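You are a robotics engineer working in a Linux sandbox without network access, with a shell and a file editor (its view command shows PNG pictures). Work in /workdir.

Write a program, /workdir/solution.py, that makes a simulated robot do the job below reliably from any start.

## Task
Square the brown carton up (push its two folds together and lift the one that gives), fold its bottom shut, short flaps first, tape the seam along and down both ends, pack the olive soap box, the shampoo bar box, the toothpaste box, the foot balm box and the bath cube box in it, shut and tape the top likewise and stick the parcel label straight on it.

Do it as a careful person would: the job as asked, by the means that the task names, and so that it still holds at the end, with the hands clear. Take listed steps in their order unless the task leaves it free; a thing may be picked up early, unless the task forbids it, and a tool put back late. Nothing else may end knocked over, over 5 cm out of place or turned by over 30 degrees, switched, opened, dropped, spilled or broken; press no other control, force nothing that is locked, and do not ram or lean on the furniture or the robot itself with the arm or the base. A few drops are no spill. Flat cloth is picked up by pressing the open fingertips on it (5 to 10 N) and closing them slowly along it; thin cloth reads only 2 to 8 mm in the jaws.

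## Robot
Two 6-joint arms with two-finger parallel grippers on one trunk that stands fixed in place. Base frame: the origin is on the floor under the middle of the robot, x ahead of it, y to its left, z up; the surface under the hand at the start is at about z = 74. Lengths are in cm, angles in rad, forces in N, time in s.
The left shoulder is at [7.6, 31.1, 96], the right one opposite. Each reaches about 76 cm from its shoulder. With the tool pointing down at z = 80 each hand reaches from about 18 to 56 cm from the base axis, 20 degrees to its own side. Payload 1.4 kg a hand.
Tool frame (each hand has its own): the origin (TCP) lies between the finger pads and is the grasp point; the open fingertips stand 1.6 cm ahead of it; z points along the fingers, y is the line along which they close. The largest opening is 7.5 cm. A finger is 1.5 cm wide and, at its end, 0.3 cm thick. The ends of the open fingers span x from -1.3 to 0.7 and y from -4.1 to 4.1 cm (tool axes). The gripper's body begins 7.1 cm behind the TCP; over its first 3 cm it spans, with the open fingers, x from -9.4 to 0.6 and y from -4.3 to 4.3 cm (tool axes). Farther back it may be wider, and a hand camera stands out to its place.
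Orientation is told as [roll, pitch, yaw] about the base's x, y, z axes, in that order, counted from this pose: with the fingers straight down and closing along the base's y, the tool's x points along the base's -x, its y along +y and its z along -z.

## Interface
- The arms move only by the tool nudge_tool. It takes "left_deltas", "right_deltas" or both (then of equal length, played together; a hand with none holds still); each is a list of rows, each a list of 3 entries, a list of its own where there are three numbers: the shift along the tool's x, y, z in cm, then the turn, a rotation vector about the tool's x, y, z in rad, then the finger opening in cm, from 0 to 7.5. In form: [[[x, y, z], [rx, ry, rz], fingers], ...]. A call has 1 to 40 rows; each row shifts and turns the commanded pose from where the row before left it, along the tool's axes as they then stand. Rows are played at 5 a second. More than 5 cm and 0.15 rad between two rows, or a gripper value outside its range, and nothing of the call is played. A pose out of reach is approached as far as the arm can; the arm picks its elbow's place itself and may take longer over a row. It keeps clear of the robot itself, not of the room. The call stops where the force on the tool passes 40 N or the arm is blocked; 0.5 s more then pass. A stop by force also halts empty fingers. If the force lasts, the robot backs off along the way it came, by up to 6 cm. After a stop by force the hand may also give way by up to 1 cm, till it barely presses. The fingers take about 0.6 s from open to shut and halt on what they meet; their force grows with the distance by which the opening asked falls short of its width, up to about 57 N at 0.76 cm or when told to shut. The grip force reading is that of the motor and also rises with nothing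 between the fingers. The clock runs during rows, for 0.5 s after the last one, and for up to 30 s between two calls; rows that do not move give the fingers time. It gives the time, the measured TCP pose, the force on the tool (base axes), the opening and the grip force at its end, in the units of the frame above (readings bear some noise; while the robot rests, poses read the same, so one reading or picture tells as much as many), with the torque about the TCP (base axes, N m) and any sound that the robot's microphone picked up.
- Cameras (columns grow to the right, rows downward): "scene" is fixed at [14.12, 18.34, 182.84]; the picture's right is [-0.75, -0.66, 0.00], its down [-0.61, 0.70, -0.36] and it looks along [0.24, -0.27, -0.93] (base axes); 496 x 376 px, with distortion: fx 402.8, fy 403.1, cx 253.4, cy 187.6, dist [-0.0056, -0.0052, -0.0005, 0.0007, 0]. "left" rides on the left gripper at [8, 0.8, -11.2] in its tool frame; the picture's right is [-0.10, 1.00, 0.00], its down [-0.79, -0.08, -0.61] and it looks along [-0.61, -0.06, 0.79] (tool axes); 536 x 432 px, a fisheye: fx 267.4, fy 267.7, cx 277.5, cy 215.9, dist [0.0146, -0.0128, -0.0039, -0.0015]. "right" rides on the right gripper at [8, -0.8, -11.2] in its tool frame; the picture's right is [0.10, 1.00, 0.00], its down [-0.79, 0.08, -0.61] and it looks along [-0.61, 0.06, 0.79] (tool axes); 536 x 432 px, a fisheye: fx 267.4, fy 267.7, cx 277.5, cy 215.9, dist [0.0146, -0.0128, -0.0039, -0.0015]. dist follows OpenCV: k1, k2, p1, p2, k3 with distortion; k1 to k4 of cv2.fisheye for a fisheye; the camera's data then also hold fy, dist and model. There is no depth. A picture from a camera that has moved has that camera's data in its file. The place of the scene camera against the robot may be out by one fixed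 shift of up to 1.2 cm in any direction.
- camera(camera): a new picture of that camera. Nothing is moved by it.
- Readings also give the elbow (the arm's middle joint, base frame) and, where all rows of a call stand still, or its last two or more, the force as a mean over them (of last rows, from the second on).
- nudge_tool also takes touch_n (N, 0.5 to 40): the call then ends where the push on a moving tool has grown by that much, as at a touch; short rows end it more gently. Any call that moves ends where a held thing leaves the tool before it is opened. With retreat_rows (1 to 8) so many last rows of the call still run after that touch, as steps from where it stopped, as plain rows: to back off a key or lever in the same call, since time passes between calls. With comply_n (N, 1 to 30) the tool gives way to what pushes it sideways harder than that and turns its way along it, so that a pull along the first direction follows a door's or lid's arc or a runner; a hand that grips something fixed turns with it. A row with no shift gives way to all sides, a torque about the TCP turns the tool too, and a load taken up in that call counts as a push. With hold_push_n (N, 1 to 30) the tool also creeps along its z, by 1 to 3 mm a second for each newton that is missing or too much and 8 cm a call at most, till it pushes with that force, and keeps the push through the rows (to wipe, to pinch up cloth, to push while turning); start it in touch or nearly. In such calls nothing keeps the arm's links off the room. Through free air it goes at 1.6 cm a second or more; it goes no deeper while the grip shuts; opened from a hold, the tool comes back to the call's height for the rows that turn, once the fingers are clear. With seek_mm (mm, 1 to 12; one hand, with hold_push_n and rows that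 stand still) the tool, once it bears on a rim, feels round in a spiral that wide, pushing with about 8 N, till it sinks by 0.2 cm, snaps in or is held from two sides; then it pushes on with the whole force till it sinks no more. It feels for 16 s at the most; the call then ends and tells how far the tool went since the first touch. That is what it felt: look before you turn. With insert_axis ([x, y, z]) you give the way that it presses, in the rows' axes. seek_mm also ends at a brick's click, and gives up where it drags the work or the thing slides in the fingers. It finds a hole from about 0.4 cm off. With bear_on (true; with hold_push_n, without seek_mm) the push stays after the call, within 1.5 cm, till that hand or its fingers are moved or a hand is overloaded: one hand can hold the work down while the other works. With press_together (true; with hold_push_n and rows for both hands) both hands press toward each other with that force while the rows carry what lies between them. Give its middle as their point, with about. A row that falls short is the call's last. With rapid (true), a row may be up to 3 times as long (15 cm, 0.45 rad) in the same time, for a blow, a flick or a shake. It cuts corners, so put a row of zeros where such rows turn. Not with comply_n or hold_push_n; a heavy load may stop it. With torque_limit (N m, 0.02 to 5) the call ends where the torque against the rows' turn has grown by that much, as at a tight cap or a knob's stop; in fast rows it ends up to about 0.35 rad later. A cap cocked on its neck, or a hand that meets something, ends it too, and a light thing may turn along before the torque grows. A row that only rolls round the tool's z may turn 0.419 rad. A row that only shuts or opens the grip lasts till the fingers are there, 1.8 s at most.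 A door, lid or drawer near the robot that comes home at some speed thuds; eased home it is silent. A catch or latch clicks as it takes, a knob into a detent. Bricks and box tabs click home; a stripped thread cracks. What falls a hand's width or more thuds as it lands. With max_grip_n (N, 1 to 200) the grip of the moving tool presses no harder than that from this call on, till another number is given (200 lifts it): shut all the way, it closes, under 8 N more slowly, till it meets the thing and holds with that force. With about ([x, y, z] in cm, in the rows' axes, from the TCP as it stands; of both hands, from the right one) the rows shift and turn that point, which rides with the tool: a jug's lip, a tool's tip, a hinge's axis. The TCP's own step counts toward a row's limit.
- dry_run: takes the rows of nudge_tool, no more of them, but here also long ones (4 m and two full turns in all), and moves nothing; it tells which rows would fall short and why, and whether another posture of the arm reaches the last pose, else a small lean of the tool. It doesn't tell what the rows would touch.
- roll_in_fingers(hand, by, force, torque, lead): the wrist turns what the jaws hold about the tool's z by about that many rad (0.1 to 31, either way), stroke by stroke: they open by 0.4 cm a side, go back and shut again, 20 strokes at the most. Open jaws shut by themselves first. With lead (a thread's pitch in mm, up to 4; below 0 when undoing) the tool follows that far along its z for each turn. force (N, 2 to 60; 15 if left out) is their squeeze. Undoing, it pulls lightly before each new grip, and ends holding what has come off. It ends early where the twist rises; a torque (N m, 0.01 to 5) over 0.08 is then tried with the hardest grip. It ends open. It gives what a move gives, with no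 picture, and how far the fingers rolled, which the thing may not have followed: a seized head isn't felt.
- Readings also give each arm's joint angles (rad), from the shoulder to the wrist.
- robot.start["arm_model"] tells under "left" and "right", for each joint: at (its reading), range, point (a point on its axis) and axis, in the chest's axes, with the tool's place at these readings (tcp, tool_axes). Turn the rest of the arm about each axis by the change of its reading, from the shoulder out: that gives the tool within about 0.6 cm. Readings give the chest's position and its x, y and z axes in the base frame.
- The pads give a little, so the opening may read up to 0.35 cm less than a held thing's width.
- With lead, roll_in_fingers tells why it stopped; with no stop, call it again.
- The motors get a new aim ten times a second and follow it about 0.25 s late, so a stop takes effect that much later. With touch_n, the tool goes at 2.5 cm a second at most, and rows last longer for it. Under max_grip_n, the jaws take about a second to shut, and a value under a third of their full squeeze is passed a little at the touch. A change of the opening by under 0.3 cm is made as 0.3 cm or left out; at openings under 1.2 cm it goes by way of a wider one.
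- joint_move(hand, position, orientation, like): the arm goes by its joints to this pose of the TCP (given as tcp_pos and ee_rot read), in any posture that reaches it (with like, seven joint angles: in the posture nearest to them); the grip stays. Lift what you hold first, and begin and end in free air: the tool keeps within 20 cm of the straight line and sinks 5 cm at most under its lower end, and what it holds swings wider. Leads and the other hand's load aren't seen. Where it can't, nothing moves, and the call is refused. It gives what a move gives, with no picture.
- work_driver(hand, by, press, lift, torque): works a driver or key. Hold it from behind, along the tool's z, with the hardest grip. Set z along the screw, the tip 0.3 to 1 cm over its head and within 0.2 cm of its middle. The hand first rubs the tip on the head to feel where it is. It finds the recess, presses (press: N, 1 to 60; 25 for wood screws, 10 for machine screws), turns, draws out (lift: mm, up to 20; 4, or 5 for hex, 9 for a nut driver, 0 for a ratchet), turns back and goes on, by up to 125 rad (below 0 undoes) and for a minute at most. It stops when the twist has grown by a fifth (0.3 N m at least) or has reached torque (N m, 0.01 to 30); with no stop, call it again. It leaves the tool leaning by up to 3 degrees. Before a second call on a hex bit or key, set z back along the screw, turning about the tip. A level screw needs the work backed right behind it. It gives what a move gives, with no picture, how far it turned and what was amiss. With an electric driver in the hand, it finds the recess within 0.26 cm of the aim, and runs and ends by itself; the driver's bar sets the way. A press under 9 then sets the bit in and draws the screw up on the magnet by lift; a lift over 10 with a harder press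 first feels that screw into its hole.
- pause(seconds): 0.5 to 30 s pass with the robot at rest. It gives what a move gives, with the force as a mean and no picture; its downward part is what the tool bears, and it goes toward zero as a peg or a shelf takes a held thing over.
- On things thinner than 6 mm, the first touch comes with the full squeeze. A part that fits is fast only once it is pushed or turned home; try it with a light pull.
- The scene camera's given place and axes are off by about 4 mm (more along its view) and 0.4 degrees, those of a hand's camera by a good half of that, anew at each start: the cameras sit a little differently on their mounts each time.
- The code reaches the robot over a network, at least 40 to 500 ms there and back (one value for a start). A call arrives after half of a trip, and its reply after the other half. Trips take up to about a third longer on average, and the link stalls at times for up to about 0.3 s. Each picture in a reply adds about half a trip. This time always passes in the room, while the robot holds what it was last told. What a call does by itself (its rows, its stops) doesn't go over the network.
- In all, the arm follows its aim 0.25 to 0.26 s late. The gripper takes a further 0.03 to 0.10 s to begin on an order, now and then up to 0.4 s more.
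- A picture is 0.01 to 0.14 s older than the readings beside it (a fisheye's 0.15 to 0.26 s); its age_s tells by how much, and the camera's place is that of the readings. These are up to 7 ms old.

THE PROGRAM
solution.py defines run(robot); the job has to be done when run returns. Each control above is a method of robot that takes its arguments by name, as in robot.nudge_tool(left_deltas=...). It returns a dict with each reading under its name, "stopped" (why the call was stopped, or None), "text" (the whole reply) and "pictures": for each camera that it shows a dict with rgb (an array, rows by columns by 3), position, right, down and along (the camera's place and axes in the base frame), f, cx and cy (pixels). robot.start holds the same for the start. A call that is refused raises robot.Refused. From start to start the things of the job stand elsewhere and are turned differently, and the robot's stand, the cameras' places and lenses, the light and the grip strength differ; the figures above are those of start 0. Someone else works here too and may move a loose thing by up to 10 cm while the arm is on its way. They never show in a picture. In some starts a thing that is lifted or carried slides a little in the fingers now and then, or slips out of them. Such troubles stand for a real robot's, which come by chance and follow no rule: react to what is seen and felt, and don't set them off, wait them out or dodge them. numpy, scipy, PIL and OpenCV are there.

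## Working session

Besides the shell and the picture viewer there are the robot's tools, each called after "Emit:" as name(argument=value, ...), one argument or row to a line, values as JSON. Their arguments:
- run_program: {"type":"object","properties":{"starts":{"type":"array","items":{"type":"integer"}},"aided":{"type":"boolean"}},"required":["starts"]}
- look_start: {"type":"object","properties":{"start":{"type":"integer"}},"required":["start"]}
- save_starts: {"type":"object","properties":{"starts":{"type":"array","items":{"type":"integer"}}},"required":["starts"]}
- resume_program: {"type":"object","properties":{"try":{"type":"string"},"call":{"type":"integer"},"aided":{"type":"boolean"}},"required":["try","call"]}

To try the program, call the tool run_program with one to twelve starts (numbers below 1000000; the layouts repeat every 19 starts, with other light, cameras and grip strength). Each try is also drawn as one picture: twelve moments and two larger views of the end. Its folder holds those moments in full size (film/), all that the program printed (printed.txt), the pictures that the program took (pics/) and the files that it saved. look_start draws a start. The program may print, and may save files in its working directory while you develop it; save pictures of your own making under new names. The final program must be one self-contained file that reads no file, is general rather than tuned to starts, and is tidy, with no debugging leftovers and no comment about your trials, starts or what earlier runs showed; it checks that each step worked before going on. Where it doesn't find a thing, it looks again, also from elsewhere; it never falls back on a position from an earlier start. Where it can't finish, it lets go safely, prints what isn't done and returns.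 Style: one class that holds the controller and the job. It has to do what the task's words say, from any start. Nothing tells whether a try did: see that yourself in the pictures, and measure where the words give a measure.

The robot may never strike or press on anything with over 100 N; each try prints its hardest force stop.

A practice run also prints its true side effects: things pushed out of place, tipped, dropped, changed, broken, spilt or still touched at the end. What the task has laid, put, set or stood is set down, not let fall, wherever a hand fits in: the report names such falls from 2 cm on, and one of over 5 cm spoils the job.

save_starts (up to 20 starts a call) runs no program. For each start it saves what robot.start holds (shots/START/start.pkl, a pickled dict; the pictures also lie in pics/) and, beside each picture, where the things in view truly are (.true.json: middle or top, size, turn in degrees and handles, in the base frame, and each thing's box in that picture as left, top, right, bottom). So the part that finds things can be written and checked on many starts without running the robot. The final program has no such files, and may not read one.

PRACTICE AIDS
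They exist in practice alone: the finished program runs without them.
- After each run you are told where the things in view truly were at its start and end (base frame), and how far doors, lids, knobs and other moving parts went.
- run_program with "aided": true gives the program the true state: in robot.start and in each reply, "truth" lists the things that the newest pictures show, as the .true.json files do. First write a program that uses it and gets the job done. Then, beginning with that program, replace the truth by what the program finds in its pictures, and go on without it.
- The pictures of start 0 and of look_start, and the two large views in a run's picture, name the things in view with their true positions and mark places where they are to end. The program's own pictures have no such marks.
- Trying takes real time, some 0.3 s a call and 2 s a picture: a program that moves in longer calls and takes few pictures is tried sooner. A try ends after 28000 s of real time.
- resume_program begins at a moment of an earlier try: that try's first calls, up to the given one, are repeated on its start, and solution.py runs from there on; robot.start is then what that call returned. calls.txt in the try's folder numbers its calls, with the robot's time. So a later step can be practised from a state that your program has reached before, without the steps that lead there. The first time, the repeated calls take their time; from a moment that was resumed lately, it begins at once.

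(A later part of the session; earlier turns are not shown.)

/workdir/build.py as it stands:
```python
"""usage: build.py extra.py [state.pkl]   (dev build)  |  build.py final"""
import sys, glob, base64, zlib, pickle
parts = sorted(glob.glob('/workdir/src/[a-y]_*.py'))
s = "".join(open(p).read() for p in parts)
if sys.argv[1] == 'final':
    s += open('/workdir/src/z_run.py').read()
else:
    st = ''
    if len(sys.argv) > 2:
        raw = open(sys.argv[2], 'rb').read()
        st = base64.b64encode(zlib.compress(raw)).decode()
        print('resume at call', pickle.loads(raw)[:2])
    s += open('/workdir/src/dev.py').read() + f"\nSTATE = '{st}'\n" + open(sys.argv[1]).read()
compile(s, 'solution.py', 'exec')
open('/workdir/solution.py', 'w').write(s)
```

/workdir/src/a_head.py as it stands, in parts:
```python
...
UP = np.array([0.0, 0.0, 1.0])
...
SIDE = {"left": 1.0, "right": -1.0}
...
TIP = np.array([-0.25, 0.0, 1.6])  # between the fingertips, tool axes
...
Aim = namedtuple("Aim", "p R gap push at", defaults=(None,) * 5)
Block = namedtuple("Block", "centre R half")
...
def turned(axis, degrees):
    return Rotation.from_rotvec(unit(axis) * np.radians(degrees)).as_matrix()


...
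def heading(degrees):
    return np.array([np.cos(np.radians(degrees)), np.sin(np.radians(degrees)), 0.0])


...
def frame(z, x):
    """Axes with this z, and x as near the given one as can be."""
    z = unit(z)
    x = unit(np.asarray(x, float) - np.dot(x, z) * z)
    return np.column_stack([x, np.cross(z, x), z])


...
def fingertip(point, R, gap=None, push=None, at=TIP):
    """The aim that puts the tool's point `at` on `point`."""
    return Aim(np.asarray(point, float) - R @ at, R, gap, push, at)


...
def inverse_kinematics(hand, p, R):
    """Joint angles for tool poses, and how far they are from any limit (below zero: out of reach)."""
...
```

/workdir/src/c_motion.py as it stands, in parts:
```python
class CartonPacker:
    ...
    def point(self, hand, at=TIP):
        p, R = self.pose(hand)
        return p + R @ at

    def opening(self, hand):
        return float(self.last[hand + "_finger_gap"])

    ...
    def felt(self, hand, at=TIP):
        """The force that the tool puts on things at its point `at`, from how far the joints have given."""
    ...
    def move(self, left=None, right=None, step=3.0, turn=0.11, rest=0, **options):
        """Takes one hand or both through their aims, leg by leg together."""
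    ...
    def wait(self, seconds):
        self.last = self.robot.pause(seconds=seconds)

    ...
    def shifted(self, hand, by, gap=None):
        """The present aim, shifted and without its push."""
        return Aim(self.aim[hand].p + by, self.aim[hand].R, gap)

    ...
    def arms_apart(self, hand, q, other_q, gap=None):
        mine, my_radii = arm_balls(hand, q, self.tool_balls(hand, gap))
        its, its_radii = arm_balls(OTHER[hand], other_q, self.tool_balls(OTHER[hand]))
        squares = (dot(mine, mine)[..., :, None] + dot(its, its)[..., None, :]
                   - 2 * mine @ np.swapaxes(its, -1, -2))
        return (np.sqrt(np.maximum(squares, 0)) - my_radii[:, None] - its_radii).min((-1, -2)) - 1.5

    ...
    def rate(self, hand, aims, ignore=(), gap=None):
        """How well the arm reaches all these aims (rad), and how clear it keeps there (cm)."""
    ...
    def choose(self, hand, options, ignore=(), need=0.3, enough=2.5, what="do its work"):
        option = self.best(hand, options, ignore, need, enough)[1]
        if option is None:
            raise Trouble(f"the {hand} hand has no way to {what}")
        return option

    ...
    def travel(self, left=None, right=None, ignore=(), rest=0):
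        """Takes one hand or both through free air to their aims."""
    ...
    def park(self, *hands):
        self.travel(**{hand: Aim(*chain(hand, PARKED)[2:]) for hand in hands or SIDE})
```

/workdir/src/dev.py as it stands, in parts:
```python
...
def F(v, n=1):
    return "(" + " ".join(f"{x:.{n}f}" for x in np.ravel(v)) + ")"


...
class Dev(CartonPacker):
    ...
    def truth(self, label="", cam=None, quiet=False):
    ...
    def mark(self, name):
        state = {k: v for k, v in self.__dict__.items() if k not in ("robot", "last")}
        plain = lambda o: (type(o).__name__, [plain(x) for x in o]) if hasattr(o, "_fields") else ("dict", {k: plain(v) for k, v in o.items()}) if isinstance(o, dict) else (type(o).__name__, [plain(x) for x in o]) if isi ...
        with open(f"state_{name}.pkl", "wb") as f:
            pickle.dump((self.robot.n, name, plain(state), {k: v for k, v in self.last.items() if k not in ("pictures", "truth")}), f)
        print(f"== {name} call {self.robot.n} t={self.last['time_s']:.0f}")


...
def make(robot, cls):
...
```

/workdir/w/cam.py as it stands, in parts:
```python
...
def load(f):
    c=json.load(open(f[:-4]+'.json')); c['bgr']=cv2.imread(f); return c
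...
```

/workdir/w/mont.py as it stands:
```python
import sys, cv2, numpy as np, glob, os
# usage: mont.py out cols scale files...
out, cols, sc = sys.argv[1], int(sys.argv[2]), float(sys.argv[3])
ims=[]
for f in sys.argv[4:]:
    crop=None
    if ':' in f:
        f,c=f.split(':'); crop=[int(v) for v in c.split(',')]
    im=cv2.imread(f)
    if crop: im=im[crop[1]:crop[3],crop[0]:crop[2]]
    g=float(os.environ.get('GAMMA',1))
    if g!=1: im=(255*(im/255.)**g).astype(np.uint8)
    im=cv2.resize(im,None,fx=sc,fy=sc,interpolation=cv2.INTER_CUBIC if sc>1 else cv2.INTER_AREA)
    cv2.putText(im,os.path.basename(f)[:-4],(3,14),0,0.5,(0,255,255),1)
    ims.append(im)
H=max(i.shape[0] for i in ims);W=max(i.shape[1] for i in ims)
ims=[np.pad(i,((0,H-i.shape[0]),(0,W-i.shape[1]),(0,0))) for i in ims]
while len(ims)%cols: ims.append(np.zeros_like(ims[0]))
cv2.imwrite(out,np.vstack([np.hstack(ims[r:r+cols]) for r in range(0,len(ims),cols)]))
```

Emit:
resume_program(
  try="041_start17",
  call=39,
  aided=true,
)

```text
start 17: the program ran to its end; ended at 86 s after 18 calls; force stops 0; side effects: none; picture: runs/044_start17/film.png
truly, at the start (base frame, cm): brown carton middle [44.0, -7.0, 74.2], turned -90.0 degrees; olive soap box middle [37.2, 25.6, 75.5], turned -82.0 degrees; brown carton inside top [39.5, -7.0, 82.3], turned -90.0 degrees; shampoo bar box middle [47.0, 14.9, 75.5], turned 52.0 degrees; toothpaste box middle [51.0, 26.6, 75.5], turned 82.0 degrees; foot balm box middle [61.7, 2.4, 75.8], turned -160.0 degrees; bath cube box middle [64.6, 19.1, 75.6], turned -110.0 degrees; parcel label middle [66.0, -35.0, 81.5], turned -90.0 degrees; brown carton front bottom flap middle [34.9, -7.0, 74.2], turned to 0.0 degrees (shut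 90.0, open 0.0); brown carton left bottom flap middle [35.3, -3.5, 74.8], turned to 0.0 degrees (shut 90.0, open 0.0); brown carton back bottom flap middle [34.9, -23.0, 75.1], turned to 0.0 degrees (shut 90.0, open 0.0); brown carton left wall middle [44.0, -3.5, 74.8], turned to 2.0 degrees (shut 90.0, open 0.0); brown carton back wall middle [44.0, -23.0, 75.1], turned to 178.0 degrees (shut 90.0, open 0.0); brown carton front top flap middle [53.1, -7.0, 74.2], turned to 0.0 degrees (shut 90.0, open 0.0); brown carton left top flap middle [52.7, -3.5, 74.8], turned to 0.0 degrees (shut 90.0, open 0.0); brown carton back top flap middle [53.1, -23.0, 75.1], turned to 0.0 degrees (shut 90.0, open 0.0)
truly, at the end (base frame, cm): brown carton middle [31.8, -4.1, 87.1], turned -59.0 degrees; olive soap box middle [37.2, 25.6, 75.5], turned -82.0 degrees; brown carton inside top [38.8, 0.1, 91.6], turned -59.0 degrees; shampoo bar box middle [47.0, 14.9, 75.5], turned 52.0 degrees; toothpaste box middle [51.0, 26.6, 75.5], turned 82.0 degrees; foot balm box middle [61.7, 2.4, 75.8], turned -160.0 degrees; bath cube box middle [64.6, 19.1, 75.6], turned -110.0 degrees; parcel label middle [66.0, -35.0, 81.5], turned -90.0 degrees
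truly, parts that move: brown carton front bottom flap turns from 90 (shut) to 0 (open) degrees: 0 at the start, 0 to 0 on the way, 0 at the end; brown carton left bottom flap turns from 90 (shut) to 0 (open) degrees: 0 at the start, 0 to 0 on the way, -0 at the end; brown carton back bottom flap turns from 90 (shut) to 0 (open) degrees: 0 at the start, -6.7 to 1.4 on the way, -1.5 at the end; brown carton left wall turns from 90 (shut) to 0 (open) degrees: 2 at the start, 2 to 82.5 on the way, 82.5 at the end; brown carton back wall turns from 90 (shut) to 0 (open) degrees: 178 at the start, 94.5 to 178 on the way, 97.5 at the end; brown carton front top flap turns from 90 (shut) to 0 (open) degrees: 0 at the start, 0 to 1.4 on the way, 0.5 at the end; brown carton left top flap turns from 90 (shut) to 0 (open) degrees: 0 at the start, 0 to 0 on the way, 0 at the end; brown carton back top flap turns from 90 (shut) to 0 (open) degrees: 0 at the start, 0 to 1.2 on the way, 1.2 at the end
(-1, 3, 20) (np.float64(0.27964317427211083), np.float64(5.376820100923906))
  T42  wall=78 bbf=1 ftf=1 ([33.3, -8.9, 87.1], -59.0, 90) 
  T43 shut wall=79 bbf=1 ftf=1 rbf=2 ([33.4, -9.3, 87.2], -59.0, 90) 
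      f(out,along,up) (0.0 0.1 0.3) e (-0.1 -0.1 -0.1) 0.28
  T44 (0, 0, 0.0, 3) wall=79 bbf=1 ftf=1 rbf=2 ([33.4, -9.3, 87.2], -59.0, 90) 
      f(out,along,up) (-0.1 0.0 -2.3) e (-0.1 -0.1 -0.2) 0.28
  T45 (20, 20, 0.0, 4) wall=78 bbf=-2 ftf=1 rbf=20 ([33.3, -8.8, 87.1], -58.0, 90) 
      f(out,along,up) (0.5 -0.6 -2.2) e (-0.1 0.1 -0.5) 0.28
  T46 (40, 40, 0.0, 4) wall=78 bbf=-7 rbf=39 ([33.3, -8.3, 87.1], -59.0, 90) 
      f(out,along,up) (0.7 -0.4 -2.2) e (-0.2 0.2 -0.5) 0.29
  T47 (55, 38, 1.2, 5) wall=81 bbf=-3 ftf=1 rbf=32 ([32.7, -6.6, 87.1], -59.0, 90) 
      f(out,along,up) (-0.4 0.2 -3.7) e (-0.2 -0.3 -0.3) 1.21
  T48 (70, 32, 2.0, 5) wall=81 bbf=-4 ftf=1 rbf=34 ([32.6, -6.3, 87.1], -59.0, 90) 
      f(out,along,up) (-1.4 -0.0 -4.8) e (-0.1 -0.7 0.0) 2.04
  T49 (90, 25, 2.8, 5) wall=81 bbf=-2 btf=1 ftf=1 rbf=27 ([32.1, -4.8, 87.1], -59.0, 90) 
      f(out,along,up) (-1.2 0.4 -5.2) e (-0.1 -0.7 0.1) 2.87
  T50 (110, 20, 3.0, 5) wall=86 bbf=-2 btf=1 rbf=25 ([32.2, -4.9, 87.3], -59.0, 90) 
      f(out,along,up) (0.6 2.6 -11.9) e (-0.0 -0.7 1.8) 2.88
  T52 (90, 20, 3.0, 0) wall=83 bbf=-2 btf=1 rbf=17 ([31.8, -4.0, 87.1], -59.0, 90) 
      f(out,along,up) (-0.9 -0.0 -1.7) e (0.2 -0.4 0.6) 2.84
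  T53 (70, 15, 3.0) wall=82 bbf=-2 rbf=17 ([31.7, -4.0, 87.1], -59.0, 90) 
      f(out,along,up) (-0.6 -0.6 1.3) e (-0.1 0.0 -0.4) 2.84
  T54 (50, 10, 3.5) wall=82 bbf=-2 rbf=17 ([31.7, -4.0, 87.1], -59.0, 90) 
      f(out,along,up) (-0.3 -0.2 1.0) e (-0.1 0.1 -0.3) 3.54
  T55 free wall=82 bbf=-2 rbf=14 ([31.8, -4.1, 87.1], -59.0, 90) 
      f(out,along,up) (-0.0 0.1 -0.6) e (-0.1 0.1 0.1) 3.54
== short1 call 55 t=82
  T57  wall=0  ([31.8, -4.1, 87.1], -59.0, 90)
```

```bash
cd /workdir
cat > w/e24.py <<'E'

def run(robot):
    c, stage = make(robot, Dev)
    t = c.T["brown carton"]
    u = heading(t["yaw"]); v = np.cross(UP, u)
    W = lambda th: np.cos(np.radians(th)) * u + np.sin(np.radians(th)) * v
    o = np.array(t["centre"][:2] + [91.8]) + 8.17 * W(77.7)
    c.blocks["carton"] = [Block(np.array([*o[:2], 87.05]), turned(UP, t["yaw"]), np.array([13, 8.35, 13.05]))]
    def maker(hand, side, sweep):
        def A(th, gap, up=0):
            w = W(th)
            R = turned(np.cross(w, UP), sweep) @ frame(-UP, side * w)
            return Aim(o - SIDE[hand] * 11.6 * u + (6.0 + up) * UP, R, gap)
        return abs(sweep) / 30, [A(77.7, 3.5, 5), A(77.7, 3.5), A(100, 0), A(135, 0), A(90, 3.5, 5)], A, (side, sweep)
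    B = {h: c.choose(h, [maker(h, s, sw) for s in (1, -1) for sw in range(-30, 31, 10)], ("carton",)) for h in SIDE}
    print({h: (B[h][3], c.rate(h, B[h][1], ("carton",))) for h in SIDE})
    both = lambda *a: {h: B[h][2](*a) for h in SIDE}
    def note(label):
        c.truth(label)
        print("      ", *[F([c.felt(h) @ u, c.felt(h) @ v, c.felt(h)[2]]) + str(c.opening(h)) for h in SIDE])
    c.travel(**both(77.7, 3.5, 5))
    c.move(**both(77.7, 3.5), step=2)
    c.truth("", "left")
    c.move(**both(77.7, 0.0), rest=3, max_grip_n=40); note("shut")
    for th in (100, 125):
        c.move(**both(th, 0.0), turn=0.08); note(th)
    c.move(**both(90, 0.0), turn=0.08); note(90)
    c.move(**both(90, 3.5), rest=2); note("open")
    c.move(**both(90, 3.5, 5)); note("up")
    c.mark("sheared")
    c.park(); c.truth("", "scene")
E
python3 build.py w/e24.py runs/041_start17/state_bottom_up.pkl; cat w/dry.py; python3 w/dry.py
```

```text
resume at call (39, 'bottom_up')
"""runs solution.py against a fake robot that follows exactly (reach check). usage: dry.py"""
import sys, pickle, numpy as np
from scipy.spatial.transform import Rotation
g = {}; exec(open('/workdir/solution.py').read(), g)
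class R:
    Refused = RuntimeError
    def __init__(s):
        s.start = pickle.load(open('/workdir/shots/17/start.pkl', 'rb')); s.n = 0; s.t = 0
    def reply(s):
        c = s.c; d = dict(c.last, stopped=None, text="", truth=None)
        for h in ("left", "right"):
            p, Rm = c.command(h, c.aim[h]._replace(push=None)) if False else (c.aim[h].p, c.aim[h].R)
            d[h + "_tcp_pos"] = p; d[h + "_ee_rot"] = Rotation.from_matrix(Rm @ g["TOOL_DOWN"].T).as_euler("xyz"); d[h + "_finger_gap"] = c.aim[h].gap
        return d
    def nudge_tool(s, **k):
        s.n += 1; s.t += 0.5 + 0.2 * len(k.get("left_deltas") or k.get("right_deltas")); return s.reply()
    def camera(s, **k): return s.reply()
    def pause(s, **k): return s.reply()
r = R(); make = g["make"]
def mk(robot, cls):
    c, st = make(robot, cls); r.c = c; c.mark = lambda n: print("==", n); return c, st
g["make"] = mk
g["run"](r); print("calls", r.n, "time", round(r.t))Traceback (most recent call last):
  File "/workdir/w/dry.py", line 23, in <module>
    g["run"](r); print("calls", r.n, "time", round(r.t))
    ~~~~~~~~^^^
  File "<string>", line 673, in run
  File "<string>", line 360, in choose
Trouble: the left hand has no way to do its work
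```

```bash
cd /workdir; python3 - <<'E'
s=open('w/e24.py').read()
s=s.replace("A(135, 0), A(90","A(125, 0), A(90").replace("""            w = W(th)
            R =""","""            Y = turned(UP, -0.5 * (th - 77.7) * (th > 90))
            w = Y @ W(th)
            R =""").replace("11.6 * u + (6.0","11.6 * Y @ u + (6.0")
open('w/e24.py','w').write(s)
E
python3 build.py w/e24.py runs/041_start17/state_bottom_up.pkl; python3 w/dry.py
```

```text
resume at call (39, 'bottom_up')
{'left': ((1, 20), (np.float64(0.049887860590051014), np.float64(4.367771512058681))), 'right': ((-1, 20), (np.float64(0.2110635933116598), np.float64(5.08066214535595)))}
       (-0.0 -0.0 0.0)0.0 (0.0 -0.0 -0.0)0.0
       (-0.0 -0.0 0.0)0.0 (0.0 0.0 -0.0)0.0
       (-0.0 -0.0 0.0)0.0 (0.0 0.0 -0.0)0.0
       (-0.0 -0.0 0.0)0.0 (0.0 0.0 -0.0)0.0
       (-0.0 -0.0 0.0)3.5 (0.0 0.0 -0.0)3.5
       (-0.0 -0.0 0.0)3.5 (0.0 0.0 -0.0)3.5
== sheared
calls 9 time 22
```

Emit:
resume_program(
  try="041_start17",
  call=39,
  aided=true,
)

```text
start 17: the program ran to its end; ended at 86 s after 11 calls; force stops 0; side effects: none; picture: runs/045_start17/film.png
truly, at the start (base frame, cm): brown carton middle [44.0, -7.0, 74.2], turned -90.0 degrees; olive soap box middle [37.2, 25.6, 75.5], turned -82.0 degrees; brown carton inside top [39.5, -7.0, 82.3], turned -90.0 degrees; shampoo bar box middle [47.0, 14.9, 75.5], turned 52.0 degrees; toothpaste box middle [51.0, 26.6, 75.5], turned 82.0 degrees; foot balm box middle [61.7, 2.4, 75.8], turned -160.0 degrees; bath cube box middle [64.6, 19.1, 75.6], turned -110.0 degrees; parcel label middle [66.0, -35.0, 81.5], turned -90.0 degrees; brown carton front bottom flap middle [34.9, -7.0, 74.2], turned to 0.0 degrees (shut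 90.0, open 0.0); brown carton left bottom flap middle [35.3, -3.5, 74.8], turned to 0.0 degrees (shut 90.0, open 0.0); brown carton back bottom flap middle [34.9, -23.0, 75.1], turned to 0.0 degrees (shut 90.0, open 0.0); brown carton left wall middle [44.0, -3.5, 74.8], turned to 2.0 degrees (shut 90.0, open 0.0); brown carton back wall middle [44.0, -23.0, 75.1], turned to 178.0 degrees (shut 90.0, open 0.0); brown carton front top flap middle [53.1, -7.0, 74.2], turned to 0.0 degrees (shut 90.0, open 0.0); brown carton left top flap middle [52.7, -3.5, 74.8], turned to 0.0 degrees (shut 90.0, open 0.0); brown carton back top flap middle [53.1, -23.0, 75.1], turned to 0.0 degrees (shut 90.0, open 0.0)
truly, at the end (base frame, cm): brown carton middle [35.7, -11.7, 87.1], turned -59.0 degrees; olive soap box middle [37.2, 25.6, 75.5], turned -82.0 degrees; brown carton inside top [42.7, -7.4, 91.6], turned -59.0 degrees; shampoo bar box middle [47.0, 14.9, 75.5], turned 52.0 degrees; toothpaste box middle [51.0, 26.6, 75.5], turned 82.0 degrees; foot balm box middle [61.7, 2.4, 75.8], turned -160.0 degrees; bath cube box middle [64.6, 19.1, 75.6], turned -110.0 degrees; parcel label middle [66.0, -35.0, 81.5], turned -90.0 degrees
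truly, parts that move: brown carton front bottom flap turns from 90 (shut) to 0 (open) degrees: 0 at the start, 0 to 0.5 on the way, 0.2 at the end; brown carton left bottom flap turns from 90 (shut) to 0 (open) degrees: 0 at the start, -2.7 to 0 on the way, -1.4 at the end; brown carton back bottom flap turns from 90 (shut) to 0 (open) degrees: 0 at the start, 0 to 1.4 on the way, 1.2 at the end; brown carton left wall turns from 90 (shut) to 0 (open) degrees: 2 at the start, 2 to 124 on the way, 90.4 at the end; brown carton back wall turns from 90 (shut) to 0 (open) degrees: 178 at the start, 56 to 178 on the way, 89.6 at the end; brown carton front top flap turns from 90 (shut) to 0 (open) degrees: 0 at the start, 0 to 0 on the way, 0 at the end; brown carton left top flap turns from 90 (shut) to 0 (open) degrees: 0 at the start, 0 to 0 on the way, -0 at the end; brown carton back top flap turns from 90 (shut) to 0 (open) degrees: 0 at the start, 0 to 0 on the way, 0 at the end
{'left': ((1, 20), (np.float64(0.049887860590051014), np.float64(4.367771512058681))), 'right': ((-1, 20), (np.float64(0.2110635933116598), np.float64(5.08066214535595)))}
  T42  wall=78 bbf=1 ([33.4, -9.0, 87.1], -59.0, 90) 
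  T43 shut wall=79 bbf=1 lbf=-3 rbf=3 ([33.7, -9.8, 87.3], -59.0, 90) 
       (0.5 0.6 -2.3)0.28 (-0.9 -0.1 1.0)0.28
  T44 100 wall=99 bbf=1 lbf=-2 rbf=3 ([34.3, -11.1, 87.4], -69.0, 90) 
       (0.2 0.9 -2.9)0.28 (-1.0 -0.0 0.3)0.28
  T45 125 wall=124 bbf=1 lbf=-3 rbf=2 ([35.4, -12.3, 87.5], -82.0, 90) 
       (0.1 0.6 -3.0)0.28 (-0.8 -0.3 0.5)0.28
  T46 90 wall=94 bbf=1 lbf=-2 rbf=1 ([35.4, -11.1, 87.5], -61.0, 89) 
       (-0.1 -1.5 -1.7)0.28 (-0.4 -0.2 -1.0)0.28
  T47 open wall=90 bbf=1 lbf=-1 rbf=2 ([35.8, -11.7, 87.1], -59.0, 90) 
       (0.0 -0.6 -1.5)3.46 (-0.3 -0.2 -0.6)3.49
  T48 up wall=90 bbf=1 lbf=-1 rbf=2 ([35.7, -11.7, 87.1], -59.0, 90) 
       (-0.2 -1.1 -0.1)3.48 (-0.2 -0.0 -0.2)3.48
== sheared call 48 t=79
  T50  wall=0  ([35.7, -11.7, 87.1], -59.0, 90)
```

```bash
cd /workdir
cat > w/e25.py <<'E'

def run(robot):
    c, stage = make(robot, Dev)
    t = c.T["brown carton"]
    u = heading(t["yaw"]); v = np.cross(UP, u)
    o = np.array(t["centre"][:2] + [91.8]) + 8.17 * v
    Y = turned(UP, t["yaw"])
    c.blocks["carton"] = [Block(np.array([*o[:2], 87.05]), Y, np.array([11.85, 8.35, 13.05]))]
    c.blocks["long"] = [Block(np.array([*o[:2], 87.05]) + s * 8.17 * v, Y, np.array([11.85, 0.2, 13.05])) for s in (1, -1)]
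    def maker(hand, lean, sweep, spin, offset):
        out = -SIDE[hand] * u
        along = np.cross(UP, out)
        R = turned(out, sweep) @ turned(along, lean) @ frame(-UP, out) @ turned(UP, spin)
        def A(phi, push=0.0, off=0.0, r=6.2):
            spoke, normal = turned(along, -phi) @ UP, turned(along, -phi) @ out
            return fingertip(o + 11.5 * out + offset * along + r * spoke + (0.6 + off) * normal, R, 0.0, -push * normal)
        z = R[:, 2]
        return abs(sweep) / 40 + abs(lean - 35) / 40 + abs(offset) / 10, [A(0, 0, 2.5), A(0), A(45, 4), A(90, 4), A(125, 4)], A, (lean, sweep, spin, offset)
    B = {h: c.choose(h, [maker(h, *k) for k in itertools.product((20, 30, 40), range(-30, 31, 10), (0, 90, -90, 180, 45, -45, 135, -135), (-2, 0, 2))], ("carton", "arm")) for h in SIDE}
    print({h: (B[h][3], c.rate(h, B[h][1], ("carton", "arm"))) for h in SIDE})
    both = lambda *a: {h: B[h][2](*a) for h in SIDE}
    for phi in (0, 45, 90, 125):
        print(c.arms_apart("left", *[inverse_kinematics(h, *B[h][2](phi)[:2])[0] for h in SIDE], 0.0))
    def note(label):
        c.truth(label)
        print("      ", *[F([c.felt(h) @ u, c.felt(h) @ v, c.felt(h)[2]]) + F(c.point(h) - c.aim[h].p - c.aim[h].R @ TIP) for h in SIDE])
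    c.travel(**both(0, 0, 2.5))
    c.truth("", "left")
    c.mark("ready")
    c.move(**both(0), step=1.5); note(0)
    for phi, f in ((15, 2), (30, 3), (45, 3), (60, 3), (75, 3), (90, 3), (105, 3), (120, 3), (135, 3)):
        c.move(**both(phi, f), step=1.5); note(phi)
    c.truth("", "scene", True); c.truth("", "right", True)
    for phi, f in ((120, 2), (105, 1), (90, 0), (70, 0)):
        c.move(**both(phi, f), step=1.5); note(phi)
    c.move(**{h: c.shifted(h, 7 * UP - 4 * SIDE[h] * u) for h in SIDE}); note("free")
    c.wait(10); note("later")
    c.mark("shorts")
    c.park(); c.truth("", "scene")
E
python3 build.py w/e25.py runs/045_start17/state_sheared.pkl; python3 w/dry.py | head -8
```

```text
resume at call (48, 'sheared')
{'left': ((30, 0, 0, 0), (np.float64(0.6806312370555359), np.float64(3.0699999999999945))), 'right': ((30, 30, 45, 2), (np.float64(0.20830661122132232), np.float64(1.8920231608191056)))}
14.799695688931
5.695255957405436
1.2399531751409976
2.78198027666601
== ready
       (0.0 -0.0 -0.0)(0.0 -0.0 -0.0) (0.0 -0.0 -0.0)(-0.0 0.0 -0.0)
       (1.9 0.0 -0.5)(0.0 0.0 -0.0) (-1.9 0.0 -0.5)(-0.0 -0.0 -0.0)
```

Emit:
resume_program(
  try="045_start17",
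  call=48,
  aided=true,
)

```text
start 17: the program ran to its end; ended at 114 s after 22 calls; force stops 0; side effects: none; picture: runs/046_start17/film.png
truly, at the start (base frame, cm): brown carton middle [44.0, -7.0, 74.2], turned -90.0 degrees; olive soap box middle [37.2, 25.6, 75.5], turned -82.0 degrees; brown carton inside top [39.5, -7.0, 82.3], turned -90.0 degrees; shampoo bar box middle [47.0, 14.9, 75.5], turned 52.0 degrees; toothpaste box middle [51.0, 26.6, 75.5], turned 82.0 degrees; foot balm box middle [61.7, 2.4, 75.8], turned -160.0 degrees; bath cube box middle [64.6, 19.1, 75.6], turned -110.0 degrees; parcel label middle [66.0, -35.0, 81.5], turned -90.0 degrees; brown carton front bottom flap middle [34.9, -7.0, 74.2], turned to 0.0 degrees (shut 90.0, open 0.0); brown carton left bottom flap middle [35.3, -3.5, 74.8], turned to 0.0 degrees (shut 90.0, open 0.0); brown carton back bottom flap middle [34.9, -23.0, 75.1], turned to 0.0 degrees (shut 90.0, open 0.0); brown carton left wall middle [44.0, -3.5, 74.8], turned to 2.0 degrees (shut 90.0, open 0.0); brown carton back wall middle [44.0, -23.0, 75.1], turned to 178.0 degrees (shut 90.0, open 0.0); brown carton front top flap middle [53.1, -7.0, 74.2], turned to 0.0 degrees (shut 90.0, open 0.0); brown carton left top flap middle [52.7, -3.5, 74.8], turned to 0.0 degrees (shut 90.0, open 0.0); brown carton back top flap middle [53.1, -23.0, 75.1], turned to 0.0 degrees (shut 90.0, open 0.0)
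truly, at the end (base frame, cm): brown carton middle [35.8, -12.0, 87.1], turned -56.0 degrees; olive soap box middle [37.2, 25.6, 75.5], turned -82.0 degrees; brown carton inside top [42.6, -7.5, 91.6], turned -56.0 degrees; shampoo bar box middle [47.0, 14.9, 75.5], turned 52.0 degrees; toothpaste box middle [51.0, 26.6, 75.5], turned 82.0 degrees; foot balm box middle [61.7, 2.4, 75.8], turned -160.0 degrees; bath cube box middle [64.6, 19.1, 75.6], turned -110.0 degrees; parcel label middle [66.0, -35.0, 81.5], turned -90.0 degrees
truly, parts that move: brown carton front bottom flap turns from 90 (shut) to 0 (open) degrees: 0 at the start, 0 to 0.5 on the way, 0.2 at the end; brown carton left bottom flap turns from 90 (shut) to 0 (open) degrees: 0 at the start, -2.7 to 134.8 on the way, 69.8 at the end; brown carton back bottom flap turns from 90 (shut) to 0 (open) degrees: 0 at the start, 0 to 1.4 on the way, 1.2 at the end; brown carton left wall turns from 90 (shut) to 0 (open) degrees: 2 at the start, 2 to 124 on the way, 90.1 at the end; brown carton back wall turns from 90 (shut) to 0 (open) degrees: 178 at the start, 89.6 to 178 on the way, 89.9 at the end; brown carton front top flap turns from 90 (shut) to 0 (open) degrees: 0 at the start, 0 to 0 on the way, 0 at the end; brown carton left top flap turns from 90 (shut) to 0 (open) degrees: 0 at the start, 0 to 0 on the way, -0 at the end; brown carton back top flap turns from 90 (shut) to 0 (open) degrees: 0 at the start, 0 to 1.9 on the way, 1.9 at the end
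.float64(1.8920231608191056)))}
14.799695688931
5.695255957405436
1.2399531751409976
2.78198027666601
  T50  wall=90 bbf=1 lbf=-1 rbf=2 ([35.7, -11.7, 87.1], -59.0, 90) 
== ready call 50 t=83
  T51 0 wall=90 bbf=1 lbf=1 rbf=2 ([35.7, -11.7, 87.1], -58.0, 90) 
       (0.4 -0.1 -0.6)(-0.1 0.3 0.0) (0.4 -0.2 0.6)(0.1 -0.0 -0.3)
  T52 15 wall=90 bbf=1 lbf=12 rbf=10 ([35.6, -12.0, 87.2], -57.0, 90) 
       (2.2 0.1 -0.9)(-0.1 0.5 -0.1) (-2.0 -0.3 -0.1)(0.2 -0.4 -0.3)
  T53 30 wall=90 bbf=1 lbf=24 rbf=19 ([35.7, -12.1, 87.1], -57.0, 90) 
       (3.4 0.1 -1.9)(-0.3 0.6 -0.2) (-3.7 0.1 -1.9)(0.6 -0.8 -0.0)
  T54 45 wall=90 bbf=1 lbf=37 rbf=34 ([35.8, -12.1, 87.1], -57.0, 90) 
       (3.4 -0.0 -3.2)(-0.3 0.8 -0.0) (-3.5 0.1 -2.5)(0.6 -0.7 0.0)
  T55 60 wall=90 bbf=1 lbf=51 rbf=48 ([35.8, -12.0, 87.1], -57.0, 90) 
       (2.7 -0.1 -3.6)(-0.2 0.7 -0.0) (-3.3 0.8 -4.0)(0.6 -0.8 0.3)
  T56 75 wall=90 bbf=1 lbf=63 rbf=70 ([35.8, -12.0, 87.1], -56.0, 90) 
       (2.9 -0.3 -5.2)(-0.1 0.8 0.3) (-2.2 0.7 -4.1)(0.5 -0.6 0.3)
  T57 90 wall=90 bbf=1 lbf=80 rbf=88 ([35.8, -12.0, 87.1], -56.0, 90) 
       (1.9 -0.2 -5.3)(-0.0 0.7 0.4) (-1.6 0.6 -4.2)(0.5 -0.6 0.3)
  T58 105 wall=90 bbf=1 lbf=101 rbf=103 ([35.8, -12.0, 87.1], -56.0, 90) 
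       (0.4 -0.4 -4.0)(0.0 0.7 0.1) (-0.8 1.0 -4.9)(0.6 -0.4 0.6)
  T59 120 wall=90 bbf=1 lbf=116 rbf=121 ([35.8, -12.0, 87.1], -56.0, 90) 
       (-1.0 -0.5 -3.4)(0.2 0.3 0.2) (0.8 0.3 -3.4)(0.2 -0.1 0.3)
  T60 135 wall=90 bbf=1 lbf=135 rbf=135 ([35.8, -12.0, 87.1], -56.0, 90) 
       (-2.1 -0.4 -1.6)(0.0 0.2 -0.2) (1.4 0.7 -3.5)(0.2 -0.0 0.5)
  T63 120 wall=90 bbf=1 lbf=118 rbf=127 ([35.8, -12.0, 87.1], -56.0, 90) 
       (-0.8 -0.2 -1.8)(0.1 0.3 -0.1) (1.1 -0.5 -0.8)(0.1 -0.1 -0.3)
  T64 105 wall=90 bbf=1 lbf=102 rbf=112 ([35.8, -12.0, 87.1], -56.0, 90) 
       (-0.5 -0.2 -0.8)(0.2 0.2 -0.0) (0.9 -0.6 -0.1)(-0.2 0.1 -0.3)
  T65 90 wall=90 bbf=1 lbf=86 rbf=94 ([35.8, -12.0, 87.1], -56.0, 90) 
       (-0.2 -0.3 0.1)(0.3 0.2 -0.0) (0.6 -1.1 0.6)(0.1 0.2 -0.0)
  T66 70 wall=90 bbf=1 lbf=70 rbf=73 ([35.8, -12.0, 87.1], -56.0, 90) 
       (-0.7 -0.4 1.5)(0.1 0.3 -0.5) (0.4 -0.3 0.3)(-0.1 0.2 -0.0)
  T67 free wall=90 bbf=1 lbf=70 rbf=72 ([35.8, -12.0, 87.1], -56.0, 90) 
       (-0.7 -0.2 1.2)(-0.1 -0.1 -0.3) (-0.2 0.0 -0.2)(-0.1 0.0 0.1)
  T68 later wall=90 bbf=1 lbf=70 rbf=72 ([35.8, -12.0, 87.1], -56.0, 90) 
       (-0.6 -0.2 1.1)(-0.0 -0.0 -0.4) (-0.3 0.1 -0.3)(-0.0 0.0 0.2)
== shorts call 68 t=109
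  T70  wall=0  ([35.8, -12.0, 87.1], -56.0, 90)
```

```bash
cd /workdir
cat w/gun.py; cat w/s4.py; cat w/off.py; ls runs | head -60; grep -l gun w/e*.py
```

```text
ROLLER = np.array([14.15, -4.8, 0.0])
COM = np.array([1.0, 0.0, -0.3])
WEIGHT = 4.5
BETA = np.radians(18)
GRIP = np.array([-5.6, -1.66, -0.3])
GR = frame([np.sin(BETA), 0, -np.cos(BETA)], [1, 0, 0])


def gun_tool(roller, d, psi, lev=0):
    p = np.radians(psi)
    gx = -UP * np.cos(p) - d * np.sin(p)
    gy = UP * np.sin(p) - d * np.cos(p)
    Rg = rot(d, np.radians(lev)) @ np.column_stack([gx, gy, np.cross(gx, gy)])
    return np.asarray(roller, float) + Rg @ (GRIP - ROLLER), Rg @ GR


def on_gun(P, x):
    return P[0] + P[1] @ GR.T @ (x - GRIP)


def loaded(P, push=(0, 0, 0), h="right"):
    """command that holds the gun at P while its roller pushes with that force"""
    q = ik(h, *P)[0]
    tau = torques(h, q, on_gun(P, COM), WEIGHT * UP) + torques(h, q, on_gun(P, ROLLER), push)
    return fk(h, q + tau / STIFF)


def felt(c, h="right"):
    """force on the roller that explains the deflection"""
    P = c.pose(h)
    q = ik(h, *P)[0]
    tau = (q - ik(h, *c.cmd[h])[0]) * STIFF + torques(h, q, on_gun(P, COM), WEIGHT * UP)
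    J = np.array([torques(h, q, on_gun(P, ROLLER), f) for f in np.eye(3)]).T
    w = np.array([1 / 50, 1 / 50, 1 / 50, 1 / 8, 1 / 8, 1 / 8])
    return np.linalg.lstsq(J * w[:, None], tau * w, rcond=None)[0], tau


def view(c, h, t, dist, az, el):
    P = look_pose(h, t, dist, np.radians(az), np.radians(el))
    if P is None:
        print("no pose", t, az, el)
        return
    c.to(rest=2, **{h: P})
from off import *
c=dummy(); c.blocks={"robot":c.blocks["robot"]}
ROLLER = np.array([14.15, -4.8, 0.0])
def gun_tool(roller,d,psi,beta=18,gx=-5.6):
    GR=frame([np.sin(np.radians(beta)),0,-np.cos(np.radians(beta))],[1,0,0]); GRIP=np.array([gx,-1.66,-0.3])
    p=np.radians(psi); x=-UP*np.cos(p)-d*np.sin(p); y=UP*np.sin(p)-d*np.cos(p)
    Rg=np.column_stack([x,y,np.cross(x,y)])
    return roller+Rg@(GRIP-ROLLER),Rg@GR
for de in (90,105,120,135):
  d=heading(de); print("dir",de)
  for yc in range(4,-21,-4):
    row=""
    for xc in range(30,52,3):
        o=np.array([xc,yc,0.]); ms=[]
        for H in (92.6,84.7):
            W=[(-13,H-5,-10),(-13,H+1.2,-5),(0,H+1.2,20),(13,H+1.2,45),(13,H-5,58)]
            P=[gun_tool(o+d*a+UP*z,d,psi) for a,z,psi in W]
            q,m=inverse_kinematics("right",np.array([p for p,R in P]),np.array([R for p,R in P]))
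            ms.append(m.min())
        row+=f" {xc}:{ms[0]:5.2f}/{ms[1]:5.2f}"
    print(f"{yc:4d}",row)
"""offline harness: from off import *; c=dummy()"""
import glob, pickle, sys
exec("".join(open(p).read() for p in sorted(glob.glob('/workdir/src/[a-y]_*.py'))) + open('/workdir/src/dev.py').read())
class Fake:
    Refused = RuntimeError
    def __init__(s, start=0): s.start = pickle.load(open(f'/workdir/shots/{start}/start.pkl','rb'))
def dummy(start=0):
    c = Dev(Counting(Fake(start), 0))
    for h in SIDE: c.aim[h] = Aim(*chain(h, PARKED)[2:], 0.0, np.zeros(3), TIP)
    return c
002_start0
003_start0
004_start0
005_start1
005_start15
005_start16
005_start18
006_start17
007_start18
008_start18
009_start18
010_start18
011_start18
012_start18
013_start17
014_start17
015_start17
016_start17
017_start17
018_start17
019_start17
020_start17
021_start17
022_start17
023_start17
024_start17
025_start17
026_start9
027_start9
028_start9
029_start9
030_start9
031_start17
032_start17
033_start17
034_start28
034_start36
034_start55
035_start17
036_start17
037_start17
038_start17
039_start17
040_start17
041_start17
042_start17
043_start17
044_start17
045_start17
046_start17
w/e1.py
w/e14.py
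w/e6.py
w/e7.py
w/e8.py
w/e9.py
```

```bash
cd /workdir; cat w/e10.py | head -80; python3 - <<'E'
import json
for t in json.load(open('shots/17/pics/000_right.true.json'))['things']: print(t)
E
```

```text
def pressed(h, P, point, force):
    q = ik(h, *P[:2])[0]
    return fk(h, q + torques(h, q, point, force) / STIFF) + tuple(P[2:])


def run(robot):
    c = Dev(robot)
    t = [t for t in robot.start["truth"] if t["name"] == "brown carton"][0]
    a = np.radians(t["yaw"])
    u = np.array([np.cos(a), np.sin(a), 0]); v = np.cross(UP, u)
    o = np.array(t["centre"][:2] + [74.0])
    P = lambda x, y, z: o + x * u + y * v + z * UP
    RL, RR = lean(u, 48, -v), lean(-u, 45, -v)
    g = 3.0
    low = -np.sign(RR[2, 1]) * RR[:, 1] * g / 2
    c.to(left=tip(P(-13.5, 0, 12), RL, 0.0), right=tip(P(29.5, 0, 12) - low, RR, g))
    c.go(left=tip(P(-13.5, 0, -0.2), RL), right=tip(P(29.5, 0, -0.1) - low, RR), step=2)
    c.truth()
    c.go(left=tip(P(-9.5, 0, -0.2), RL), right=tip(P(25.5, 0, -0.1) - low, RR), step=1)
    c.truth(None)
    def at(th, radial, tang=1.0):
        ln = np.interp(th, [0, 90, 150], [45, 45, 15])
        R = lean(-u, ln, -v)
        th = np.radians(th)
        e = u * np.cos(th) + UP * np.sin(th); n = -u * np.sin(th) + UP * np.cos(th)
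        k = P(11.5, 0, 0.3) + 16 * e
        return pressed("right", tip(k + R[:, 2] * np.interp(th, [0, 1.57, 2.6], [0.8, 1.2, 0.4]), R), k, -radial * e + tang * n)
    for th in (10, 25, 45, 60, 75, 90):
        c.go(right=at(th, 4), step=1)
        c.truth(None, th)
    c.truth()
    c.go(left=tip(P(-22, 0, 22), RL), step=2)
    for th in (105, 120, 135, 150):
        c.go(right=at(th, 5, 1.5), step=1)
        c.truth(None, th)
    c.truth()
    c.go(right=[at(th, 2, 0) for th in (135, 120, 105, 92)], step=1)
    c.truth(None)
    c.go(right=tip(P(17, 0, 23), RR), step=1)
    c.truth(label="released")
{'name': 'brown carton', 'centre': [44.0, -7.0, 74.2], 'size': [23.0, 10.1, 0.4], 'yaw': -90.0, 'tilt': 0, 'foot_top_z': [74.0, 74.3]}
{'name': 'olive soap box', 'centre': [37.2, 25.6, 75.5], 'size': [8.2, 5.4, 3.0], 'yaw': -82.0, 'tilt': 0, 'foot_top_z': [74.0, 77.0], 'box': [466, 174, 518, 213]}
{'name': 'brown carton inside', 'top': [39.5, -7.0, 82.3], 'size': [21.8, 14.8], 'yaw': -90.0}
{'name': 'shampoo bar box', 'centre': [47.0, 14.9, 75.5], 'size': [5.8, 5.6, 3.0], 'yaw': 52.0, 'tilt': 0, 'foot_top_z': [74.0, 77.0], 'box': [401, 206, 446, 253]}
{'name': 'toothpaste box', 'centre': [51.0, 26.6, 75.5], 'size': [12.5, 3.6, 3.0], 'yaw': 82.0, 'tilt': 0, 'foot_top_z': [74.0, 77.0], 'box': [430, 232, 485, 271]}
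{'name': 'foot balm box', 'centre': [61.7, 2.4, 75.8], 'size': [5.2, 5.0, 3.6], 'yaw': -160.0, 'tilt': 0, 'foot_top_z': [74.0, 77.6], 'box': [318, 264, 338, 296]}
{'name': 'bath cube box', 'centre': [64.6, 19.1, 75.6], 'size': [8.5, 4.6, 3.2], 'yaw': -110.0, 'tilt': 0, 'foot_top_z': [74.0, 77.2]}
{'name': 'parcel label', 'centre': [66.0, -35.0, 81.5], 'size': [7.6, 11.4, 0.0], 'yaw': -90.0, 'tilt': 0, 'foot_top_z': [81.4, 81.6]}
{'name': 'brown carton front bottom flap', 'centre': [34.9, -7.0, 74.2], 'handles': [[31.6, -3.3, 74.2]], 'moves': 'turns', 'axis': [0.0, 1.0, 0.0], 'pivot': [38.9, -7.0, 74.2], 'now': 0.0, 'shut_open': [90.0, 0.0], 'box': [230, 91, 409, 163]}
{'name': 'brown carton left bottom flap', 'centre': [35.3, -3.5, 74.8], 'handles': [[32.0, -6.1, 74.9]], 'moves': 'turns', 'axis': [0.0, -1.0, 0.03], 'pivot': [39.3, -3.5, 74.8], 'now': 0.0, 'shut_open': [90.0, 0.0], 'box': [280, 104, 410, 180]}
{'name': 'brown carton back bottom flap', 'centre': [34.9, -23.0, 75.1], 'handles': [[31.6, -26.7, 75.1]], 'moves': 'turns', 'axis': [0.0, -1.0, 0.0], 'pivot': [38.9, -23.0, 75.1], 'now': 0.0, 'shut_open': [90.0, 0.0], 'box': [102, 73, 286, 168]}
{'name': 'brown carton left wall', 'centre': [44.0, -3.5, 74.8], 'moves': 'turns', 'axis': [-1.0, 0.0, 0.0], 'pivot': [44.0, -11.5, 74.9], 'now': 2.0, 'shut_open': [90.0, 0.0], 'box': [270, 162, 389, 225]}
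{'name': 'brown carton back wall', 'centre': [44.0, -23.0, 75.1], 'moves': 'turns', 'axis': [-1.0, 0.0, 0.0], 'pivot': [44.0, -34.5, 74.9], 'now': 178.0, 'shut_open': [90.0, 0.0], 'box': [114, 135, 280, 220]}
{'name': 'brown carton front top flap', 'centre': [53.1, -7.0, 74.2], 'handles': [[56.4, -7.0, 74.2]], 'moves': 'turns', 'axis': [0.0, -1.0, 0.0], 'pivot': [49.1, -7.0, 74.2], 'now': 0.0, 'shut_open': [90.0, 0.0], 'box': [262, 219, 271, 251]}
{'name': 'brown carton left top flap', 'centre': [52.7, -3.5, 74.8], 'handles': [[56.0, -3.5, 74.8]], 'moves': 'turns', 'axis': [0.0, 1.0, -0.03], 'pivot': [48.7, -3.5, 74.8], 'now': 0.0, 'shut_open': [90.0, 0.0], 'box': [264, 218, 339, 260]}
{'name': 'brown carton back top flap', 'centre': [53.1, -23.0, 75.1], 'handles': [[56.4, -23.0, 75.1]], 'moves': 'turns', 'axis': [0.0, 1.0, 0.0], 'pivot': [49.1, -23.0, 75.1], 'now': 0.0, 'shut_open': [90.0, 0.0], 'box': [131, 200, 267, 255]}
```

```bash
cd /workdir; cat w/e7.py | head -70; python3 - <<'E'
import json,glob
for f in glob.glob('shots/17/pics/*.true.json'):
  for t in json.load(open(f))['things']:
    if 'gun' in t['name'] or 'tape' in t['name']: print(f,t)
E
ls runs/007_start18/pics runs/008_start18/pics; python3 w/mont.py w/m.png 3 1 $(ls runs/008_start18/pics/*.png | head -6)
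```

```text
def run(robot):
    c = Dev(robot)
    G = np.array([31.9, -58.6, 76.9]); Rg = rot(UP, np.radians(16))
    p, R = G + rot(UP, np.radians(10)) @ GRIP, Rg @ GR
    RL = lean([0.5, -0.85, 0], 22, [-0.5, 0.85, 0])
    c.to(right=(p + 12 * UP, R, 6.0), left=([32, -10.5, 85], RL))
    c.go(right=(p, R), left=([32, -10.5, 74.5], RL), step=2)
    c.go(right=(None, None, 0.0), left=([38, -10.5, 74.5], RL), rest=4, step=1)
    c.go(right=loaded((p + 12 * UP, R)), step=2, rest=3)
    T = c.truth()
    d = np.array([0, 1.0, 0])
    A = np.array([44, -38, 76.4])
    def put(r, psi, push=(0, 0, 0), pic=True):
        P = gun_tool(r, d, psi)
        c.go(right=loaded(P, push), step=1, rest=3, say=False)
        f, tau = felt(c)
        M = c.pose("right")
        print(c.n, "roller", np.round(on_gun(M, ROLLER) - A, 1), "want", np.round(r - A, 1), psi, "rerr", np.round(np.degrees(rotvec(M[1] @ P[1].T)), 1), "f", np.round(f, 1), np.round(tau), [l for l in c.last["text"].split("\n") if "_" not in l and "chest" not in l and "allow" not in l])
        if pic:
            c.cam("left")
    c.to(right=loaded(gun_tool(A + 14 * UP, d, 20)), rest=3)
    put(A + 2 * UP, 20, pic=False)
    put(A, 20, -2 * UP, False); put(A, 20, -5 * UP)
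    for k in (2, 4, 7, 10):
        put(A + k * d, 20, -5 * UP)
    c.truth()
    put(A + 2 * UP + 12 * d, 20)
    put(A + 4 * UP + 12 * d, 0)
    put(A + 5 * UP + 12 * d, -15)
    put(A + 9 * UP + 14 * d, -15)
    put(A + 15 * UP + 14 * d, -15)
    T = c.truth(); print(T.get("blue tape gun"), [k for k in T if "tape" in k])
runs/007_start18/pics:
000_left.json
000_left.png
000_right.json
000_right.png
000_scene.json
000_scene.png
003_right.json
003_right.png
008_right.json
008_right.png
010_right.json
010_right.png
011_scene.json
011_scene.png
014_scene.json
014_scene.png
016_left.json
016_left.png
021_left.json
021_left.png

runs/008_start18/pics:
000_left.json
000_left.png
000_right.json
000_right.png
000_scene.json
000_scene.png
005_right.json
005_right.png
008_right.json
008_right.png
009_scene.json
009_scene.png
015_left.json
015_left.png
016_scene.json
016_scene.png
021_left.json
021_left.png
023_left.json
023_left.png
026_left.json
026_left.png
028_left.json
028_left.png
031_left.json
031_left.png
033_left.json
033_left.png
036_left.json
036_left.png
038_left.json
038_left.png
039_scene.json
039_scene.png
```

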